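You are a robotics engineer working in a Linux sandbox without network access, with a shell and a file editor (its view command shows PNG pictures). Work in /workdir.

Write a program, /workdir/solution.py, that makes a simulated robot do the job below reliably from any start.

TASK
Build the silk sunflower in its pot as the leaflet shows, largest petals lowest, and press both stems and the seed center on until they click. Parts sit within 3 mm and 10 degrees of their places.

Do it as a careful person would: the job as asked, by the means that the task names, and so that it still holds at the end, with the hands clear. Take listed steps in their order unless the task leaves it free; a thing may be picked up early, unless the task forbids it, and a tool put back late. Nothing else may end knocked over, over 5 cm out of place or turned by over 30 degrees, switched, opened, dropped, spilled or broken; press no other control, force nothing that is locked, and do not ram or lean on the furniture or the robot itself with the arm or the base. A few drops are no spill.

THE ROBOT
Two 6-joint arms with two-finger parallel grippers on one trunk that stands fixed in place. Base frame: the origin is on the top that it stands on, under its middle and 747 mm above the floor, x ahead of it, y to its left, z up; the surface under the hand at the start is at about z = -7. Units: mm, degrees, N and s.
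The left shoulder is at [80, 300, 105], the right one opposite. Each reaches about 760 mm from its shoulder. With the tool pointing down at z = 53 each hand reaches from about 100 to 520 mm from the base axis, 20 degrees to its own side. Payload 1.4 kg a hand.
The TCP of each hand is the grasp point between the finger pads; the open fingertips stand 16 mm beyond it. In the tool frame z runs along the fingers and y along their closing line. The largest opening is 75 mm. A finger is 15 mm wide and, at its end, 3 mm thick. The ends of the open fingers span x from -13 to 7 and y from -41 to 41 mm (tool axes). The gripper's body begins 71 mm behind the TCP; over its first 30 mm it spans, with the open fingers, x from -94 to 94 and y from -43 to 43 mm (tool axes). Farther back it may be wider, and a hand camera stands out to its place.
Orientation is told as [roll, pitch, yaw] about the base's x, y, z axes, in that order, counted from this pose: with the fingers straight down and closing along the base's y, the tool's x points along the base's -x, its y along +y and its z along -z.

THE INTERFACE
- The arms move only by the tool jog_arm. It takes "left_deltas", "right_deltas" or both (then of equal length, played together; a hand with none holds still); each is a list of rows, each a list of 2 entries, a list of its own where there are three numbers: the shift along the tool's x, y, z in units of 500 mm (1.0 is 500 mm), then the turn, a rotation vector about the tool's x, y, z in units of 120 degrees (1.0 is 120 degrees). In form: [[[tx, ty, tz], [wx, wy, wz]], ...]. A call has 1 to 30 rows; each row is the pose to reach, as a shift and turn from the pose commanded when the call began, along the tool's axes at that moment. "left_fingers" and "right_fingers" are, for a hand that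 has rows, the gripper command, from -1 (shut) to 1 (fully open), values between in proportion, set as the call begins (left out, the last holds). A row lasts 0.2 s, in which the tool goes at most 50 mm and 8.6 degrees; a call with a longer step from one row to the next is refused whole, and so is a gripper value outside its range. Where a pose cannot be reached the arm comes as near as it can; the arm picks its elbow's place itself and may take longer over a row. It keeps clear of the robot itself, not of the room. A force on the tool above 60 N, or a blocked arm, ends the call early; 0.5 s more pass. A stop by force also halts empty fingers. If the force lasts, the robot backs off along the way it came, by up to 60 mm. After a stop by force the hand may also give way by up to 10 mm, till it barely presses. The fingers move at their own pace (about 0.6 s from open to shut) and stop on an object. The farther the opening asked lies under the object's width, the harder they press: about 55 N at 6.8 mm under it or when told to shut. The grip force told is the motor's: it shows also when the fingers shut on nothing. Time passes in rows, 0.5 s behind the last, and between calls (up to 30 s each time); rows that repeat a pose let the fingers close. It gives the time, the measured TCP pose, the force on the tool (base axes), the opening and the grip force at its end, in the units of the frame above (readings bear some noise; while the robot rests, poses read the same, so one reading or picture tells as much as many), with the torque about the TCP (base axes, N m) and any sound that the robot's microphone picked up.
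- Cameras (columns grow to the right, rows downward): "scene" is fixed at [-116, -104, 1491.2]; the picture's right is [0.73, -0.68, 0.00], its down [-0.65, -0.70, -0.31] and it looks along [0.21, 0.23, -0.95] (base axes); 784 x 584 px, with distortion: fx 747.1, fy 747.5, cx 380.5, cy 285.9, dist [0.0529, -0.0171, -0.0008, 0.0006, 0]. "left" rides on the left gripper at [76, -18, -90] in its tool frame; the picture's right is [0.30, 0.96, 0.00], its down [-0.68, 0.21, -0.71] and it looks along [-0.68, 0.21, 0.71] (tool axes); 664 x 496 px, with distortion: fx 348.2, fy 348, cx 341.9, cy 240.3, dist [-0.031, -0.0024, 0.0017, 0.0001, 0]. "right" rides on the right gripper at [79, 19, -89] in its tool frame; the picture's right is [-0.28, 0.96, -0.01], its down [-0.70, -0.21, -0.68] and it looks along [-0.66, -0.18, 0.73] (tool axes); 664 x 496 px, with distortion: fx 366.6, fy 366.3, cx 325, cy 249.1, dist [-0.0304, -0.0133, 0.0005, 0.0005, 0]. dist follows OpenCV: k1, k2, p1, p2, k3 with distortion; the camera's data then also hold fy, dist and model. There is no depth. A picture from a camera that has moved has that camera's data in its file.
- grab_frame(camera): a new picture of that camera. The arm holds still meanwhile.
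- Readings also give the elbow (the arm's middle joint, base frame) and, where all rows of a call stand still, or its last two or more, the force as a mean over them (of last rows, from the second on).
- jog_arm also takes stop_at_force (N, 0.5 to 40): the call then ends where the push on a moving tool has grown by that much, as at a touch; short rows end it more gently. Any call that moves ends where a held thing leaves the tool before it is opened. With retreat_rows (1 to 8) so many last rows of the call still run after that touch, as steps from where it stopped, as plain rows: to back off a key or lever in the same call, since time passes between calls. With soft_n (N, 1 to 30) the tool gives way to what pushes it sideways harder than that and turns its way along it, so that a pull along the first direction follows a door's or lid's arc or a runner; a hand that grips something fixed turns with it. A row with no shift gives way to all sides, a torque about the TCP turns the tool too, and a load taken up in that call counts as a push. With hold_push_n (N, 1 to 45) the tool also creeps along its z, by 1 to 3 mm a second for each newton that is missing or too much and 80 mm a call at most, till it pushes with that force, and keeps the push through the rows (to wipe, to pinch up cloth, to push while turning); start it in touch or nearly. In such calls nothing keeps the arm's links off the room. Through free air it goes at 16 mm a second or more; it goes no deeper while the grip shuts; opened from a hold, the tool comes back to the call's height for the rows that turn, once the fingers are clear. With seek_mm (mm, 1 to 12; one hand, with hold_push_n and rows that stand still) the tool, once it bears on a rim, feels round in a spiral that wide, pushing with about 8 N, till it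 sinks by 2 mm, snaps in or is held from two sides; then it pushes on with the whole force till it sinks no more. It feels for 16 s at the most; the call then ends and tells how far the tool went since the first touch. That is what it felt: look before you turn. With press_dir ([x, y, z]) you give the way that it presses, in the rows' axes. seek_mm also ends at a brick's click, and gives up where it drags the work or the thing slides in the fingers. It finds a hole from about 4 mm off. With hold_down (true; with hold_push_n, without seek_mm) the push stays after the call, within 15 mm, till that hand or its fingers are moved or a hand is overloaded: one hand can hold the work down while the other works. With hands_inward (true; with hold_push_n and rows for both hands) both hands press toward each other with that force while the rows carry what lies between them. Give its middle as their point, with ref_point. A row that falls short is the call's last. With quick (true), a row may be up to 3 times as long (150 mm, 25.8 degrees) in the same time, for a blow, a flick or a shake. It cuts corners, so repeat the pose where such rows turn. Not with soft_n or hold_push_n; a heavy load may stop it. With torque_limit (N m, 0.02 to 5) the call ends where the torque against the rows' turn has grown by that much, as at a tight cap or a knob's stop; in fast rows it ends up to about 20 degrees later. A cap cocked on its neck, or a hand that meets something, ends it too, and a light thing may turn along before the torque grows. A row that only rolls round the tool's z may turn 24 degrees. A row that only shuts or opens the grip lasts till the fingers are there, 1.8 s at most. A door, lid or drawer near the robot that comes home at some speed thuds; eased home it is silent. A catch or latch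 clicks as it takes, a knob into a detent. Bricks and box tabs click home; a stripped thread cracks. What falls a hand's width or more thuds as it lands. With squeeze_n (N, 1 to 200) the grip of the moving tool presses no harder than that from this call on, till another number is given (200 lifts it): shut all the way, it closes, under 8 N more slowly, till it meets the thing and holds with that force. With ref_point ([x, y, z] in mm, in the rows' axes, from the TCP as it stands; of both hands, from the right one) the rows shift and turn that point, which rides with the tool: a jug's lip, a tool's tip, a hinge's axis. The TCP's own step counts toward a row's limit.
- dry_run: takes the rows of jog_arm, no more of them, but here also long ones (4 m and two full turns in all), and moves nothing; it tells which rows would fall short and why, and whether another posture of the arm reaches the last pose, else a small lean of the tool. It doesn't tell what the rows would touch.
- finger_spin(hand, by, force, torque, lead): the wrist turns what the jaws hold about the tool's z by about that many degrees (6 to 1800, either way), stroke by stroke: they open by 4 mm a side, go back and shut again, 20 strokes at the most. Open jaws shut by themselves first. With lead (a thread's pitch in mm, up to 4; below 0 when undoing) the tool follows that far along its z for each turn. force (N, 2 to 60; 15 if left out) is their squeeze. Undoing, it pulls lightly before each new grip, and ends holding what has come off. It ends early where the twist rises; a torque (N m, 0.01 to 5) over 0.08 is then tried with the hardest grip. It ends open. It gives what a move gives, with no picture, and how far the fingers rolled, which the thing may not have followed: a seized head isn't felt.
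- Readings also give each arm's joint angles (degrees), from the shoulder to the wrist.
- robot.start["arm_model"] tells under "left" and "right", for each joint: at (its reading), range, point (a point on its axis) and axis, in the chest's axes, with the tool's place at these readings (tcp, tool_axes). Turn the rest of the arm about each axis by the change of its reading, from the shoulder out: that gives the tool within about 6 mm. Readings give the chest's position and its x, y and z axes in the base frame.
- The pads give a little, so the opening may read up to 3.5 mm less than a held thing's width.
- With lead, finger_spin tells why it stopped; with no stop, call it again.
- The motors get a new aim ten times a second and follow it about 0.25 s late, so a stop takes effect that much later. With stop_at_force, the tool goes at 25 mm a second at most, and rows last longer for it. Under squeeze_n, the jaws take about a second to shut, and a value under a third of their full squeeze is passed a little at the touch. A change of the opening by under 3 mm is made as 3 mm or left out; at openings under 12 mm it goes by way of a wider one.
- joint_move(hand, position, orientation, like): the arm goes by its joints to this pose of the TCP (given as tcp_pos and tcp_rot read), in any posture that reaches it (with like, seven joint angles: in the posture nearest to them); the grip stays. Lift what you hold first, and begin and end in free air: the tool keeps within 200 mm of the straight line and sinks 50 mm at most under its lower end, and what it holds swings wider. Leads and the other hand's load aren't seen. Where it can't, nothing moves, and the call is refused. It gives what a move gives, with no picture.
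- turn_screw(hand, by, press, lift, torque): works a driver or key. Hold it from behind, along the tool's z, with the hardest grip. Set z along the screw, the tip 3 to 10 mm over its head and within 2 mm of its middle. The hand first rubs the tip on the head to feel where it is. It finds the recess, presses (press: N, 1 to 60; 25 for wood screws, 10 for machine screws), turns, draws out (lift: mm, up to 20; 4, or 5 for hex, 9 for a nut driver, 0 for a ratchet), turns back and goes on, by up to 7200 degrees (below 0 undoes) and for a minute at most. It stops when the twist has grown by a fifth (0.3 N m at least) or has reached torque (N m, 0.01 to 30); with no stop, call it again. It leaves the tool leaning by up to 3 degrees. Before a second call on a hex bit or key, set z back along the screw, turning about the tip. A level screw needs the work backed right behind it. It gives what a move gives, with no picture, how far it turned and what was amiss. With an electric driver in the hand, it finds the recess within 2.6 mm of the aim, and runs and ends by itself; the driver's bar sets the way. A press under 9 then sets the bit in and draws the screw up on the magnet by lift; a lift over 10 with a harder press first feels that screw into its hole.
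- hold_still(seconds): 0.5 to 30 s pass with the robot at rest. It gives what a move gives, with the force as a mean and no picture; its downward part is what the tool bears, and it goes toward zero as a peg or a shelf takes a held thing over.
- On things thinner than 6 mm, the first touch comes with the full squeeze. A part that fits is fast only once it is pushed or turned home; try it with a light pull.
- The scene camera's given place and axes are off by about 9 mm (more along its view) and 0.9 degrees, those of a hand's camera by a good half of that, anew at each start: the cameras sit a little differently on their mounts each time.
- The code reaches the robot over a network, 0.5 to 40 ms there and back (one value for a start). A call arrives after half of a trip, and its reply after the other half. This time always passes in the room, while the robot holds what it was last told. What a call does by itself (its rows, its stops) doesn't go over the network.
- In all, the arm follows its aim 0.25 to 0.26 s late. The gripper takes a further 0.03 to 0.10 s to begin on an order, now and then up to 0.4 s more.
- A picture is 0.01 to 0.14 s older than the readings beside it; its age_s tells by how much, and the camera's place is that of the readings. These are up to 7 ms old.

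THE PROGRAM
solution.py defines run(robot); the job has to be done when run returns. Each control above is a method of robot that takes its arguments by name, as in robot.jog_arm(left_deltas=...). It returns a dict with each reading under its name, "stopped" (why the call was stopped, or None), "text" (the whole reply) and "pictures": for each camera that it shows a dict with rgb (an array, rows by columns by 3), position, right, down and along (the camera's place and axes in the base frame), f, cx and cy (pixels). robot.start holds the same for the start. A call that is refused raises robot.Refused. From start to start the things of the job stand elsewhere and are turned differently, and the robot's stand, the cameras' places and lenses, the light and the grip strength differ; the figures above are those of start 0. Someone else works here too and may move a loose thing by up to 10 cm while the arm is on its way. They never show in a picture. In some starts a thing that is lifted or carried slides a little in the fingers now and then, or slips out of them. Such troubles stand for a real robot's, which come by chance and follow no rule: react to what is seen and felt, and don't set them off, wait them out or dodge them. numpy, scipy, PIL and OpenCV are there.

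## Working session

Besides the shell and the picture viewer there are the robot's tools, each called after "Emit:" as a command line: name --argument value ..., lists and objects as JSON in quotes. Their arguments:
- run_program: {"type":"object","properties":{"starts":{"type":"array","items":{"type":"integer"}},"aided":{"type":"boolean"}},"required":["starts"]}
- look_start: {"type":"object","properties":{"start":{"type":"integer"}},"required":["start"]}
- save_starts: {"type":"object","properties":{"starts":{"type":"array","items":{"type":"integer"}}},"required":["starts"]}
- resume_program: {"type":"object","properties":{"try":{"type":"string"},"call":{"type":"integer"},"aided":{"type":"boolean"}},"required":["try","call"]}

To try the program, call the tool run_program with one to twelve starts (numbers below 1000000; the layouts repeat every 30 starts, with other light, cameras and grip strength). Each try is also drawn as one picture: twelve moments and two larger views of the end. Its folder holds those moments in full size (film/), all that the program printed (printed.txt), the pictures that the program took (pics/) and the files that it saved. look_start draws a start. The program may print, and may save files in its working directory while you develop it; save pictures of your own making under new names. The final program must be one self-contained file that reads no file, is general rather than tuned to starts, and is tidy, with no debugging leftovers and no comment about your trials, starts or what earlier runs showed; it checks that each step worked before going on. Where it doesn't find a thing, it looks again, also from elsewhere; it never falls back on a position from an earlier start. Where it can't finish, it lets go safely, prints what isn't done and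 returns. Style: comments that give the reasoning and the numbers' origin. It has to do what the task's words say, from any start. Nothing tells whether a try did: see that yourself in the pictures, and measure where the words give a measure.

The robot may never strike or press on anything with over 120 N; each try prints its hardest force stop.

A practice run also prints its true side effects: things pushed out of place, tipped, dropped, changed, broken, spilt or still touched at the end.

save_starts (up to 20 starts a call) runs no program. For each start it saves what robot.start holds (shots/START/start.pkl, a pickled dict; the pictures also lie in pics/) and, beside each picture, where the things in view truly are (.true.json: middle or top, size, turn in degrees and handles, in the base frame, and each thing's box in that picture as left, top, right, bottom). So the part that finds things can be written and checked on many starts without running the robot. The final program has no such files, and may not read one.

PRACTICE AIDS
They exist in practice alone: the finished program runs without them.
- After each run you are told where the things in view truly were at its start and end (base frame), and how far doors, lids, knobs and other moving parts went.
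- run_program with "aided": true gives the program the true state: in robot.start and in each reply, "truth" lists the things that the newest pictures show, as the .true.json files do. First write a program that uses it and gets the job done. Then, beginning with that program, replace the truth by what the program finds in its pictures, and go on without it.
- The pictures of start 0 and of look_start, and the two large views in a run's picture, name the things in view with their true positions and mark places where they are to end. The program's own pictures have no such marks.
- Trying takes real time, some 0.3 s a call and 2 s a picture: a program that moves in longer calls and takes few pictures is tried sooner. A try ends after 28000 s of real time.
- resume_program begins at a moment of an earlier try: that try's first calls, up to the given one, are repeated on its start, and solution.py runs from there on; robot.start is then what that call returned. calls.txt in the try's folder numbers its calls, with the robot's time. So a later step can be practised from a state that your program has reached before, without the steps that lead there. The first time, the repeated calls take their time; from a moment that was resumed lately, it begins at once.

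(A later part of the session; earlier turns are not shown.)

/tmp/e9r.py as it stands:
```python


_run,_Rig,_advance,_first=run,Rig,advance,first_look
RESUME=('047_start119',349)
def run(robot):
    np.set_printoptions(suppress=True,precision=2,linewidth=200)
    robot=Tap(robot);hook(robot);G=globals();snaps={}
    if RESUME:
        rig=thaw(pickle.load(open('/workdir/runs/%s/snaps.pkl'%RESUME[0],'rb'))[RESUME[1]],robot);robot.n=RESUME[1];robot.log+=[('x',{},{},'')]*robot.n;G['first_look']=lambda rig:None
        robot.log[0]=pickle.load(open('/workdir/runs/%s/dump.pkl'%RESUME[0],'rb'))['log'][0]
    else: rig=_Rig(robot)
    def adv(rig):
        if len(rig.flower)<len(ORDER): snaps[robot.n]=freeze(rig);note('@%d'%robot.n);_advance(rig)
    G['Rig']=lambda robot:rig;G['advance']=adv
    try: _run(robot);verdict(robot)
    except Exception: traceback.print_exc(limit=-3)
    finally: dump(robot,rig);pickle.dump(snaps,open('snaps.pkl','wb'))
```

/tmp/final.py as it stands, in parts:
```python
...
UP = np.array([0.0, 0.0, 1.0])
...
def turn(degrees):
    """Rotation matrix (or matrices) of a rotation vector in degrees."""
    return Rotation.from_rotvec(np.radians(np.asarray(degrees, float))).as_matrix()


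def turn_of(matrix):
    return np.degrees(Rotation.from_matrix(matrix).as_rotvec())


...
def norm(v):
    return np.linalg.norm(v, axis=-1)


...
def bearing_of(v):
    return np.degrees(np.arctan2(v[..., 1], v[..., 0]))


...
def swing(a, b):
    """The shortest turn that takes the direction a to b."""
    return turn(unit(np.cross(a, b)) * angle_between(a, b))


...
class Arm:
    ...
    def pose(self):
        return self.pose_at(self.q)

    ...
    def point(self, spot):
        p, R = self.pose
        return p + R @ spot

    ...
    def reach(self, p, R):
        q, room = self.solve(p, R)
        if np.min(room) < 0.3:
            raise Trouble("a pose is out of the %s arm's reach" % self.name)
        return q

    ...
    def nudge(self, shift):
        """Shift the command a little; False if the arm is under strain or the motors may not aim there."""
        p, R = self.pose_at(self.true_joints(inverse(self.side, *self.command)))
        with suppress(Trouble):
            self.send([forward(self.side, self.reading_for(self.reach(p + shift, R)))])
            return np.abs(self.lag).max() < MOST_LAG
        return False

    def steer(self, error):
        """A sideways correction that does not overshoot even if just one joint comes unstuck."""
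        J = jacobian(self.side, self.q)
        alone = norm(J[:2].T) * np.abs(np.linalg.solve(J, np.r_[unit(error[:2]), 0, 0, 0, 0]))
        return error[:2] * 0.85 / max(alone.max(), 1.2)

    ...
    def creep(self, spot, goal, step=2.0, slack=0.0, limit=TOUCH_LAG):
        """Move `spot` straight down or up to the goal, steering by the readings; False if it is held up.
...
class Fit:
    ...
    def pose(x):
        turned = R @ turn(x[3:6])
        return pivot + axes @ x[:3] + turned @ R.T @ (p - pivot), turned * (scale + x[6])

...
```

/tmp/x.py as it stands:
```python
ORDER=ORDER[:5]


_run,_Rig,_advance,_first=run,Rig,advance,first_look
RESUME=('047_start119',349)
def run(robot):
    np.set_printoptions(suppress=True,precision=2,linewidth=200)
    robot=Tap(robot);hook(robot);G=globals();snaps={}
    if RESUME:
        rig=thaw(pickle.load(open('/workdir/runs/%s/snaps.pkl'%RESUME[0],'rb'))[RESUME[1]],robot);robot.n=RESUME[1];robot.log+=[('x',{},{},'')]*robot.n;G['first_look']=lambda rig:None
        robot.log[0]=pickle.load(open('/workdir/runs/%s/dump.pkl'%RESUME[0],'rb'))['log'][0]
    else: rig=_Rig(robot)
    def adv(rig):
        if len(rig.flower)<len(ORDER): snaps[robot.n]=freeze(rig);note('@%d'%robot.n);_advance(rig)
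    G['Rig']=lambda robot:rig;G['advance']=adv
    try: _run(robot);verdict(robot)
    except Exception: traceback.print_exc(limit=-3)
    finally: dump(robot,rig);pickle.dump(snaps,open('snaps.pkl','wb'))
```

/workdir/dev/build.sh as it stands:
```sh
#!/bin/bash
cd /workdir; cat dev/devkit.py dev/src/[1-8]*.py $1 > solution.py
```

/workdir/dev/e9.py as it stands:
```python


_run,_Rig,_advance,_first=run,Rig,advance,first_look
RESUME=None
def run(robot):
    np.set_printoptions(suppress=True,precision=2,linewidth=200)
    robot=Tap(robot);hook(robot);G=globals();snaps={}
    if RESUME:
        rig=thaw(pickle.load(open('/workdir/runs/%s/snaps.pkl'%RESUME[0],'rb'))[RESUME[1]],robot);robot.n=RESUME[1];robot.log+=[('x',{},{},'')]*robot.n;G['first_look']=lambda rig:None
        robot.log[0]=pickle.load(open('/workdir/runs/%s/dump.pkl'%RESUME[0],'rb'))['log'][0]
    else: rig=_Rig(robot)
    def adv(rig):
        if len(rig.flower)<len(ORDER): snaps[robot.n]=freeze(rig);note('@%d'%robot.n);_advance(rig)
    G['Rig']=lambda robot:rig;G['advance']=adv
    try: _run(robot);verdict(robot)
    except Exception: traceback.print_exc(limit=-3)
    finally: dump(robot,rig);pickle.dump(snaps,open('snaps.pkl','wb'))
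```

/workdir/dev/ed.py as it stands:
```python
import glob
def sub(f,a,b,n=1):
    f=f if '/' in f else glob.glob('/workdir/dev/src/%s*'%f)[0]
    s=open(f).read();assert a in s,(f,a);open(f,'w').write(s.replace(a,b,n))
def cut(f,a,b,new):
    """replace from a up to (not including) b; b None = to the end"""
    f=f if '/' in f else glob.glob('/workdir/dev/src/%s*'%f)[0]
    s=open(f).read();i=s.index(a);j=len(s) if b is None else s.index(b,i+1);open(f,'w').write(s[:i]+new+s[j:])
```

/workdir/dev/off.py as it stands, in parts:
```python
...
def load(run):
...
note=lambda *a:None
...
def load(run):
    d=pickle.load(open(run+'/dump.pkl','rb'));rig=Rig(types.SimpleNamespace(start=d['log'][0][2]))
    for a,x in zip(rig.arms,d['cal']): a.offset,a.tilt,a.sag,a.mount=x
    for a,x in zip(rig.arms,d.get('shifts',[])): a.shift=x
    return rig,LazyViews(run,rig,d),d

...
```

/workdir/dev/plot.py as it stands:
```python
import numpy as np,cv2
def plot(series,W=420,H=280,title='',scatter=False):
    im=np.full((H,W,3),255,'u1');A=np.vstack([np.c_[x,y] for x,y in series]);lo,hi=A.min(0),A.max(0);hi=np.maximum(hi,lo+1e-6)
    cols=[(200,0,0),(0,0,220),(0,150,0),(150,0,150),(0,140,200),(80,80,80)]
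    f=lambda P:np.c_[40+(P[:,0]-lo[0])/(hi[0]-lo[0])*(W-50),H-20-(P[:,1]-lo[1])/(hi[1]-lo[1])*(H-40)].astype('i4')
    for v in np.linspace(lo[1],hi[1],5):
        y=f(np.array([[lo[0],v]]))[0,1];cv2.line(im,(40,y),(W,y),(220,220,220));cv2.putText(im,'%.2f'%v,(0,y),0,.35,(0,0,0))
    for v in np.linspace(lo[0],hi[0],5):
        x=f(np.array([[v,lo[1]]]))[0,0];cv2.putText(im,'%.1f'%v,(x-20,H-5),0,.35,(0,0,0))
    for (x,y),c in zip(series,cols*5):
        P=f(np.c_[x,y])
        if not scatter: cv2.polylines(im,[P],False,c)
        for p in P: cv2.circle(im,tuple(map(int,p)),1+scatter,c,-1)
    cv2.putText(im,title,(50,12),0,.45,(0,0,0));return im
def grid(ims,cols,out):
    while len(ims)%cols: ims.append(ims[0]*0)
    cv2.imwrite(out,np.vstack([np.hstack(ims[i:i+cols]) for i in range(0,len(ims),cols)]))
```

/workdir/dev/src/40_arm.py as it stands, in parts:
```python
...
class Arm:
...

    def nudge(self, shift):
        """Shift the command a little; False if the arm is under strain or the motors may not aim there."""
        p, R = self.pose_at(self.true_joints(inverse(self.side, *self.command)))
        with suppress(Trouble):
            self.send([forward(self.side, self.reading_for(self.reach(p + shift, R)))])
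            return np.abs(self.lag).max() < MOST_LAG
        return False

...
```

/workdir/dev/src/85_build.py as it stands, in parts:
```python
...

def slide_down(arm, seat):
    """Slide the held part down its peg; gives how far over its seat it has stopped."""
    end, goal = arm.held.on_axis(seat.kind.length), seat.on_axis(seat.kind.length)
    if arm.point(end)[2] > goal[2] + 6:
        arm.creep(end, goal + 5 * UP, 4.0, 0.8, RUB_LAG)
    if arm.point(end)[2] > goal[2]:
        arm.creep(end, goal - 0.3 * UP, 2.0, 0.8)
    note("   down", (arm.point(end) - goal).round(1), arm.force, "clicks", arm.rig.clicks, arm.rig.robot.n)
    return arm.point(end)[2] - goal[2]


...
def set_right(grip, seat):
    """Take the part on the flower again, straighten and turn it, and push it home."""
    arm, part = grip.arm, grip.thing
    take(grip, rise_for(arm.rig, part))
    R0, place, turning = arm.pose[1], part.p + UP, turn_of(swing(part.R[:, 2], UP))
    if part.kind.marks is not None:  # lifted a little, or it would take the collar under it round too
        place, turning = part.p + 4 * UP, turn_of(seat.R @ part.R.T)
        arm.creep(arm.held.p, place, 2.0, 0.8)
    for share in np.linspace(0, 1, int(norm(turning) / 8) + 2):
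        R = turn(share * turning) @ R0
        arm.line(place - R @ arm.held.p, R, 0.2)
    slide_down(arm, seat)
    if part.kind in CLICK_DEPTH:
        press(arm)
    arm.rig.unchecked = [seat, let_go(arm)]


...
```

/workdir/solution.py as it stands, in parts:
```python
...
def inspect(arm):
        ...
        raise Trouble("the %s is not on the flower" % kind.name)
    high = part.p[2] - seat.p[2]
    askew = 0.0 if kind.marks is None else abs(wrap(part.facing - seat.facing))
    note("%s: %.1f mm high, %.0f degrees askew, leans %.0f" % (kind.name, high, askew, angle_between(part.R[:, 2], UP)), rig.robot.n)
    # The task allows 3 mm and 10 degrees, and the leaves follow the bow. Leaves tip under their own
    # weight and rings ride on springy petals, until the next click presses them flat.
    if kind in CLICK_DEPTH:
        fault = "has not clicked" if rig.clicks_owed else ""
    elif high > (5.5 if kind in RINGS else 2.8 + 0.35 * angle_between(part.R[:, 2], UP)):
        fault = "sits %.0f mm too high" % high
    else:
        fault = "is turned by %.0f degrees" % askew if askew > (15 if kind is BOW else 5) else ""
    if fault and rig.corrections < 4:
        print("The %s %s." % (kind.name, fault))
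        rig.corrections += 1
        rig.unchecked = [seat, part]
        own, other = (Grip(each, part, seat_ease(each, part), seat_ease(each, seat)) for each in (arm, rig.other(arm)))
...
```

```bash
cd /workdir && cat > /tmp/b.py <<'E'
from off import *
rig,V,d=load('runs/048_start119')
for k in range(353,390):
    name,kw,rep,tag=d['log'][k]
    if name!='jog_arm': continue
    rig.note(rep);T=rep.get('truth') or [];a=[a for a in rig.arms if a.name+'_deltas' in kw][0];p,R=a.pose
    L=[t for t in T if 'silk' in t['name'] and t['centre'][2]>50]+[t for t in T if 'bow' in t['name']]
    print(k,a.name[0],len(kw[a.name+'_deltas']),p.round(),'y%.0f l%.0f'%(bearing_of(R[:,1])-90,np.degrees(np.arccos(-R[2,2]))),a.width,[(t['name'][:3],t['yaw'],t['tilt'],t['foot_top_z']) for t in L])
E
PYTHONPATH=$PYTHONPATH:dev python3 /tmp/b.py | cut -c1-150 | sed -n '8,36p'
```

```text
361 r 1 [329. 105. 116.] y18 l38 38.8 [('sil', 178.0, 5, [75.0, 100.0]), ('red', -180.0, 0, [67.0, 82.0])]
362 r 1 [329. 105. 116.] y18 l38 38.8 [('sil', 178.0, 5, [75.0, 100.0]), ('red', -180.0, 0, [67.0, 82.0])]
363 r 1 [329. 104. 116.] y18 l38 38.8 [('sil', 178.0, 5, [75.0, 100.0]), ('red', -180.0, 0, [67.0, 82.0])]
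364 r 1 [329. 104. 116.] y18 l38 38.8 [('sil', 178.0, 5, [75.0, 100.0]), ('red', -180.0, 0, [67.0, 82.0])]
365 r 1 [328. 102. 114.] y18 l38 38.8 [('sil', 178.0, 5, [75.0, 100.0]), ('red', -180.0, 0, [67.0, 82.0])]
366 r 1 [328. 103. 113.] y18 l38 38.8 [('sil', 178.0, 5, [75.0, 100.0]), ('red', -180.0, 0, [67.0, 82.0])]
367 r 1 [329. 103. 112.] y18 l38 38.8 [('sil', 178.0, 5, [75.0, 100.0]), ('red', -180.0, 0, [67.0, 82.0])]
368 r 1 [329. 104. 110.] y18 l38 38.8 [('sil', 178.0, 5, [75.0, 100.0]), ('red', -180.0, 0, [67.0, 82.0])]
369 r 1 [329. 104. 107.] y18 l38 38.8 [('sil', 178.0, 5, [75.0, 100.0]), ('red', -180.0, 0, [67.0, 82.0])]
370 r 1 [329. 103. 104.] y18 l38 38.8 [('sil', 178.0, 5, [75.0, 100.0]), ('red', -180.0, 0, [67.0, 82.0])]
371 r 7 [329. 104. 102.] y18 l38 22.4 [('sil', 177.0, 4, [76.0, 100.0]), ('red', -180.0, 0, [67.0, 82.0])]
372 r 1 [329. 104. 102.] y18 l38 22.4 [('sil', 177.0, 4, [76.0, 100.0]), ('red', -180.0, 0, [67.0, 82.0])]
373 r 1 [329. 104. 104.] y18 l38 22.4 [('sil', 177.0, 4, [77.0, 101.0]), ('red', -180.0, 0, [67.0, 82.0])]
374 r 1 [329. 104. 104.] y18 l38 22.4 [('sil', 177.0, 4, [77.0, 101.0]), ('red', -180.0, 0, [67.0, 82.0])]
375 r 1 [329. 104. 104.] y18 l38 22.4 [('sil', 177.0, 4, [77.0, 102.0]), ('red', -180.0, 0, [67.0, 82.0])]
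376 r 1 [329. 105. 106.] y18 l38 22.4 [('sil', 177.0, 4, [79.0, 104.0]), ('red', -180.0, 0, [67.0, 82.0])]
377 r 6 [329. 104. 105.] y18 l38 22.4 [('sil', 177.0, 4, [78.0, 102.0]), ('red', -180.0, 0, [67.0, 82.0])]
378 r 8 [329. 104. 102.] y23 l36 22.4 [('sil', -178.0, 2, [79.0, 99.0]), ('red', -179.0, 2, [65.0, 84.0])]
379 r 8 [330. 104. 102.] y30 l34 22.4 [('sil', -172.0, 1, [82.0, 99.0]), ('red', -173.0, 1, [66.0, 83.0])]
380 r 1 [330. 104. 102.] y30 l34 22.4 [('sil', -172.0, 0, [82.0, 99.0]), ('red', -173.0, 0, [66.0, 83.0])]
381 r 1 [330. 104. 102.] y30 l34 22.4 [('sil', -172.0, 0, [82.0, 99.0]), ('red', -173.0, 0, [66.0, 83.0])]
382 r 1 [331. 104. 102.] y30 l34 22.4 [('sil', -172.0, 0, [82.0, 99.0]), ('red', -173.0, 0, [66.0, 83.0])]
383 r 1 [331. 104. 102.] y30 l34 22.4 [('sil', -172.0, 0, [82.0, 99.0]), ('red', -173.0, 0, [66.0, 83.0])]
384 r 1 [331. 104. 102.] y30 l34 22.4 [('sil', -172.0, 0, [82.0, 99.0]), ('red', -173.0, 0, [66.0, 83.0])]
385 r 1 [331. 104. 102.] y30 l34 22.4 [('sil', -172.0, 0, [82.0, 99.0]), ('red', -173.0, 0, [66.0, 83.0])]
386 r 5 [331. 104. 102.] y30 l34 22.4 [('sil', -172.0, 0, [82.0, 99.0]), ('red', -173.0, 0, [66.0, 83.0])]
387 r 7 [331. 104. 102.] y30 l34 38.5 [('sil', -173.0, 6, [74.0, 100.0]), ('red', -173.0, 0, [67.0, 82.0])]
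388 r 9 [330. 104. 172.] y30 l35 38.5 [('sil', -173.0, 6, [74.0, 100.0]), ('red', -173.0, 0, [67.0, 82.0])]
389 r 13 [328.  97. 124.] y-265 l34 74.9 [('sil', -173.0, 6, [74.0, 100.0]), ('red', -173.0, 0, [67.0, 82.0])]
```

```bash
cd /workdir && cat > /tmp/e.py <<'E'
from ed import *
sub('85','''  # lifted a little, or it would take the collar under it round too
        place, turning = part.p + 4 * UP,''','''  # lifted by half its length, or it would take the collar under it round too
        place, turning = part.p + 7.5 * UP,''')
E
PYTHONPATH=$PYTHONPATH:dev python3 /tmp/e.py; dev/build.sh /tmp/x.py
```

```text
(no output)
```

Emit:
resume_program --try "047_start119" --call 349 --aided true

```text
start 119: the program ran to its end; ended at 662 s after 145 calls; force stops 0; side effects: none; picture: runs/049_start119/film.png
truly, at the start (base frame, mm): weighted cream planter middle [334.0, 105.0, 26.0], turned 7.0 degrees; red bow collar middle [395.0, -128.0, 0.0], turned 79.0 degrees; silk leaf middle [155.0, 6.0, 0.0], turned -118.0 degrees; silk leaf middle [174.0, -228.0, 0.0], turned -66.0 degrees; green calyx middle [582.0, 227.0, -4.0], turned 61.0 degrees; large petal ring middle [406.0, 319.0, -2.0], turned -103.0 degrees; middle petal ring middle [133.0, 467.0, -1.0], turned 97.0 degrees; small petal ring middle [403.0, 576.0, -2.0], turned 21.0 degrees; long lower stem middle [328.0, -5.0, 47.0], turned 116.0 degrees; thick upper stem middle [394.0, 10.0, 44.0], turned 167.0 degrees; brown seed center middle [251.0, -183.0, 3.0], turned -121.0 degrees; leaflet middle [576.0, -134.0, 121.0], turned -92.0 degrees; stem block middle [361.0, 2.0, 10.0], turned -77.0 degrees
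truly, at the end (base frame, mm): weighted cream planter middle [335.0, 104.0, 26.0], turned 7.0 degrees; red bow collar middle [334.0, 120.0, 74.0], turned -176.0 degrees; silk leaf middle [295.0, 98.0, 88.0], turned -171.0 degrees; silk leaf middle [376.0, 106.0, 103.0], turned 2.0 degrees; green calyx middle [582.0, 227.0, -4.0], turned 61.0 degrees; large petal ring middle [406.0, 319.0, -2.0], turned -103.0 degrees; middle petal ring middle [133.0, 467.0, -1.0], turned 97.0 degrees; small petal ring middle [403.0, 576.0, -2.0], turned 21.0 degrees; long lower stem middle [335.0, 104.0, 80.0], turned 125.0 degrees; thick upper stem middle [394.0, 10.0, 44.0], turned 167.0 degrees; brown seed center middle [251.0, -183.0, 3.0], turned -121.0 degrees
The leaf is turned by 13 degrees.
The sunflower is built; all three clicks were heard.
TRUE BOW 47/16/0 LEA 61/40/4/5 LEA 75/41/8/178 CAL -29/276/0 LAR -27/226/0 MID -26/415/0 SMA -27/477/0 LOW 53/0/0 UPP 18/111/0 SEE -23/299/0 cpu 4 mem 140
```

```bash
cd /workdir && cat > /tmp/e.py <<'E'
from ed import *
sub('40','''    def nudge(self, shift):
        """Shift the command a little; False''','''    def nudge(self, shift, turned=np.eye(3)):
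        """Move the command a little; False''')
sub('40','self.reach(p + shift, R)','self.reach(p + shift, turned @ R)')
cut('85','    R0, place, turning = ','    slide_down(arm, seat)\n    if part.kind in CLICK','''    spot, place, turning = arm.held.p, part.p + UP, turn_of(swing(part.R[:, 2], UP))
    if part.kind.marks is not None:  # lifted, or it would take the collar under it round too
        place, turning = part.p + 6 * UP, turn_of(seat.R @ part.R.T)
        arm.creep(spot, place, 2.0, 0.8)
    steps = int(norm(turning) / 2.5) + 1
    for turned in [turn(turning / steps)] * steps:  # in small steps, since the hand sinks as its joints come unstuck
        lever, error = arm.pose[1] @ spot, place - arm.point(spot)
        arm.nudge(lever - turned @ lever + 0.4 * np.r_[arm.steer(error), error[2]], turned)
''')
E
PYTHONPATH=$PYTHONPATH:dev python3 /tmp/e.py; grep -n -A20 "^def set_right" dev/src/85_build.py; dev/build.sh /tmp/x.py
```

```text
228:def set_right(grip, seat):
229-    """Take the part on the flower again, straighten and turn it, and push it home."""
230-    arm, part = grip.arm, grip.thing
231-    take(grip, rise_for(arm.rig, part))
232-    spot, place, turning = arm.held.p, part.p + UP, turn_of(swing(part.R[:, 2], UP))
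233-    if part.kind.marks is not None:  # lifted, or it would take the collar under it round too
234-        place, turning = part.p + 6 * UP, turn_of(seat.R @ part.R.T)
235-        arm.creep(spot, place, 2.0, 0.8)
236-    steps = int(norm(turning) / 2.5) + 1
237-    for turned in [turn(turning / steps)] * steps:  # in small steps, since the hand sinks as its joints come unstuck
238-        lever, error = arm.pose[1] @ spot, place - arm.point(spot)
239-        arm.nudge(lever - turned @ lever + 0.4 * np.r_[arm.steer(error), error[2]], turned)
240-    slide_down(arm, seat)
241-    if part.kind in CLICK_DEPTH:
242-        press(arm)
243-    arm.rig.unchecked = [seat, let_go(arm)]
244-
245-
246-def inspect(arm):
247-    """See how the newest part sits. If all is well it joins the flower; else it is set right."""
248-    rig = arm.rig
```

Emit:
resume_program --try "047_start119" --call 349 --aided true

```text
start 119: the program ran to its end; ended at 670 s after 152 calls; force stops 0; side effects: none; picture: runs/050_start119/film.png
truly, at the start (base frame, mm): weighted cream planter middle [334.0, 105.0, 26.0], turned 7.0 degrees; red bow collar middle [395.0, -128.0, 0.0], turned 79.0 degrees; silk leaf middle [155.0, 6.0, 0.0], turned -118.0 degrees; silk leaf middle [174.0, -228.0, 0.0], turned -66.0 degrees; green calyx middle [582.0, 227.0, -4.0], turned 61.0 degrees; large petal ring middle [406.0, 319.0, -2.0], turned -103.0 degrees; middle petal ring middle [133.0, 467.0, -1.0], turned 97.0 degrees; small petal ring middle [403.0, 576.0, -2.0], turned 21.0 degrees; long lower stem middle [328.0, -5.0, 47.0], turned 116.0 degrees; thick upper stem middle [394.0, 10.0, 44.0], turned 167.0 degrees; brown seed center middle [251.0, -183.0,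 3.0], turned -121.0 degrees; leaflet middle [576.0, -134.0, 121.0], turned -92.0 degrees; stem block middle [361.0, 2.0, 10.0], turned -77.0 degrees
truly, at the end (base frame, mm): weighted cream planter middle [336.0, 104.0, 26.0], turned 7.0 degrees; red bow collar middle [335.0, 120.0, 74.0], turned -180.0 degrees; silk leaf middle [295.0, 98.0, 88.0], turned -171.0 degrees; silk leaf middle [376.0, 105.0, 103.0], turned 1.0 degrees; green calyx middle [582.0, 227.0, -4.0], turned 61.0 degrees; large petal ring middle [406.0, 319.0, -2.0], turned -103.0 degrees; middle petal ring middle [133.0, 467.0, -1.0], turned 97.0 degrees; small petal ring middle [403.0, 576.0, -2.0], turned 21.0 degrees; long lower stem middle [336.0, 104.0, 80.0], turned 125.0 degrees; thick upper stem middle [394.0, 10.0, 44.0], turned 167.0 degrees; brown seed center middle [251.0, -183.0, 3.0], turned -121.0 degrees
The leaf is turned by 13 degrees.
The sunflower is built; all three clicks were heard.
TRUE BOW 47/16/0 LEA 61/41/4/9 LEA 75/40/8/-179 CAL -29/275/0 LAR -27/226/0 MID -26/416/0 SMA -27/477/0 LOW 53/0/0 UPP 18/110/0 SEE -23/299/0 cpu 4 mem 145
```

```bash
cd /workdir && grep -B12 "sits 6 mm" runs/046_start108/notes.txt | grep "^@"; sed "s/^RESUME=None/RESUME=('047_start119',257)/; s/^    def adv(rig):/    rig.facing-=38\n    def adv(rig):/" dev/e9.py > /tmp/e9r.py; (echo "ORDER=ORDER[:3]"; cat /tmp/e9r.py) > /tmp/x.py; dev/build.sh /tmp/x.py
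```

```text
@786
```

Emit:
resume_program --try "047_start119" --call 257 --aided true

```text
start 119: the simulator could not run this start; take another
```

```bash
cd /workdir && ls -d runs/05*; grep -v "fit#\|   press\|spot" runs/047_start118/notes.txt | grep -B3 "^bow: "; free -m | head -2; python3 -c "import ast;ast.parse(open('solution.py').read())"
```

```text
runs/050_start119
runs/051_start119
   entered (0, 0) [ 0.   0.9 -6.3] 248
   down [ 2.1 -0.8  0.1] [0.4 5.2 2.4] clicks 1 268
@272
bow: 0.1 mm high, 1 degrees askew, leans 2 276
               total        used        free      shared  buff/cache   available
Mem:            3984         419        3392          13         463        3565
```

```bash
cd /workdir && sed "s/^RESUME=None/RESUME=('047_start118',272)/; s/^    def adv(rig):/    rig.facing-=38\n    def adv(rig):/" dev/e9.py > /tmp/e9r.py; (echo "ORDER=ORDER[:3]"; cat /tmp/e9r.py) > /tmp/x.py; dev/build.sh /tmp/x.py
```

```text
(no output)
```

Emit:
resume_program --try "047_start118" --call 272 --aided true

```text
start 118: the program ran to its end; ended at 547 s after 62 calls; force stops 0; side effects: none; picture: runs/052_start118/film.png
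truly, at the start (base frame, mm): weighted cream planter middle [293.0, 108.0, 32.0], turned -71.0 degrees; red bow collar middle [393.0, -160.0, 6.0], turned 33.0 degrees; silk leaf middle [361.0, -349.0, 6.0], turned -152.0 degrees; silk leaf middle [137.0, -53.0, 6.0], turned -84.0 degrees; green calyx middle [491.0, 270.0, 2.0], turned 4.0 degrees; large petal ring middle [332.0, 289.0, 3.0], turned -112.0 degrees; middle petal ring middle [632.0, 301.0, 4.0], turned 83.0 degrees; small petal ring middle [425.0, 612.0, 3.0], turned 31.0 degrees; thick upper stem middle [407.0, -4.0, 50.0], turned -3.0 degrees; brown seed center middle [260.0, -149.0, 8.0], turned 44.0 degrees; leaflet middle [591.0, -119.0, 132.0], turned -84.0 degrees; stem block middle [373.0, -5.0, 15.0], turned -89.0 degrees
truly, at the end (base frame, mm): weighted cream planter middle [295.0, 106.0, 32.0], turned -71.0 degrees; red bow collar middle [281.0, 97.0, 81.0], turned -57.0 degrees; silk leaf middle [361.0, -349.0, 6.0], turned -152.0 degrees; silk leaf middle [137.0, -53.0, 6.0], turned -84.0 degrees; green calyx middle [491.0, 270.0, 2.0], turned 4.0 degrees; large petal ring middle [332.0, 289.0, 3.0], turned -112.0 degrees; middle petal ring middle [632.0, 301.0, 4.0], turned 83.0 degrees; small petal ring middle [425.0, 612.0, 3.0], turned 31.0 degrees; long lower stem middle [295.0, 106.0, 87.0], turned -165.0 degrees; thick upper stem middle [408.0, -4.0, 50.0], turned -4.0 degrees; brown seed center middle [260.0, -149.0, 8.0], turned 44.0 degrees
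The bow is turned by 39 degrees.
The bow is turned by 37 degrees.
The sunflower is built; all three clicks were heard.
TRUE BOW 47/17/0 LEA -25/460/0/-95 LEA -25/224/0/-27 CAL -29/256/0 LAR -28/187/0 MID -27/389/0 SMA -28/522/0 LOW 53/0/0 UPP 17/158/0 SEE -23/257/0 cpu 3 mem 132
```

```bash
cd /workdir && grep -v "fit#\|   press\|spot" runs/052_start118/notes.txt | cut -c1-120; sed "s/^RESUME=None/RESUME=('046_start108',786)/" dev/e9.py > /tmp/x.py; dev/build.sh /tmp/x.py; sed -i 's/(5.5 if kind in RINGS/((5.5 if rig.corrections else -9) if kind in RINGS/' solution.py
```

```text
@272
bow: 0.3 mm high, 39 degrees askew, leans 2 276
The bow is turned by 39 degrees.
@278
bow: 0.3 mm high, 37 degrees askew, leans 1 283
The bow is turned by 37 degrees.
   down [ 0.2 -0.5  0.2] [ 0.3 -0.2  3.3] clicks 1 324
@327
bow: 0.4 mm high, 0 degrees askew, leans 2 331
The bow is on.
The sunflower is built; all three clicks were heard.
```

Emit:
resume_program --try "046_start108" --call 786 --aided true

```text
start 108: the program ran to its end; ended at 1153 s after 107 calls; force stops 0; side effects: none; picture: runs/053_start108/film.png
truly, at the start (base frame, mm): weighted cream planter middle [274.0, 163.0, 30.0], turned 54.0 degrees; red bow collar middle [399.0, -64.0, 4.0], turned 128.0 degrees; silk leaf middle [189.0, 55.0, 4.0], turned -96.0 degrees; silk leaf middle [276.0, -198.0, 4.0], turned 125.0 degrees; green calyx middle [572.0, 349.0, 0.0], turned -77.0 degrees; large petal ring middle [258.0, 339.0, 1.0], turned -121.0 degrees; middle petal ring middle [110.0, 626.0, 2.0], turned -81.0 degrees; small petal ring middle [442.0, 508.0, 1.0], turned 130.0 degrees; long lower stem middle [272.0, 49.0, 50.0], turned -72.0 degrees; thick upper stem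 middle [341.0, 47.0, 48.0], turned 67.0 degrees; brown seed center middle [161.0, -224.0, 6.0], turned -97.0 degrees; stem block middle [307.0, 48.0, 13.0], turned -92.0 degrees; leaflet middle [595.0, -31.0, 119.0], turned -80.0 degrees
truly, at the end (base frame, mm): weighted cream planter middle [279.0, 145.0, 30.0], turned 54.0 degrees; red bow collar middle [262.0, 147.0, 78.0], turned -98.0 degrees; silk leaf middle [280.0, 104.0, 93.0], turned -88.0 degrees; silk leaf middle [285.0, 186.0, 106.0], turned 81.0 degrees; large petal ring middle [278.0, 145.0, 154.0], turned 160.0 degrees; middle petal ring middle [279.0, 145.0, 168.0], turned 165.0 degrees; small petal ring middle [278.0, 146.0, 188.0], turned 66.0 degrees; brown seed center middle [278.0, 146.0, 206.0], turned -6.0 degrees
The small petal ring sits 6 mm too high.
The sunflower is built; all three clicks were heard.
TRUE BOW 47/17/0 LEA 62/41/0/10 LEA 75/41/4/179 LAR 122/1/1 MID 135/0/1 SMA 155/1/0 SEE 173/1/0 cpu 3 mem 143
```

```bash
cd /workdir && python3 dev/final.py solution.py && tar czf bak/src_$(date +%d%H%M).tgz dev && grep -n "open(\|pickle\|truth\|DEBUG\|TODO\|imwrite" solution.py; grep -n -i -E '(#|""").*\b(starts?|runs?|trials?|tried|earlier|practice|observed|seen in)\b' solution.py | cut -c1-170; md5sum solution.py; cp solution.py bak/final_054.py
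```

```text
unused ['_']
undefined [] 2383 lines
85:# Arm geometry. Lengths and ranges are those of robot.start["arm_model"], turned to the posture
337:# A link lies at its motor's reading plus an offset (new at each start), a sag under the arm's
373:        """The readings are trimmed so that, as the arm starts, its TCP lies where it is read, but for `error`."""
680:# Calibration. The readings are off by degrees, the fits are a millimetre wide. So each start
691:    """Specks seen in three or more views: view numbers, speck numbers, pinhole coordinates."""
860:    """From 0 to 1: how clear an edge of the right kind runs through these pixels."""
1059:# The bow's x runs along the loop that is on the right when its tails point at the viewer. It is
1141:# Spotting: a picture is laid flat on the table, and each part's outline is tried on its colour.
1450:    """Look at a thing from `count` sides and put it where these and the `earlier` pictures show it.
2314:    elif holder and holder[0].tries >= 3:  # start afresh, with a new grip and perhaps the other arm
9dd69208ba2a933c1c89ca604a2b0573  solution.py
```

```bash
cd /workdir && md5sum solution.py bak/final_054.py && wc -l solution.py && python3 -c "import ast;ast.parse(open('solution.py').read())" && ls | tail -20
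```

```text
9dd69208ba2a933c1c89ca604a2b0573  solution.py
9dd69208ba2a933c1c89ca604a2b0573  bak/final_054.py
2382 solution.py
bak
dev
pics
runs
shots
solution.py
start0
viz
```

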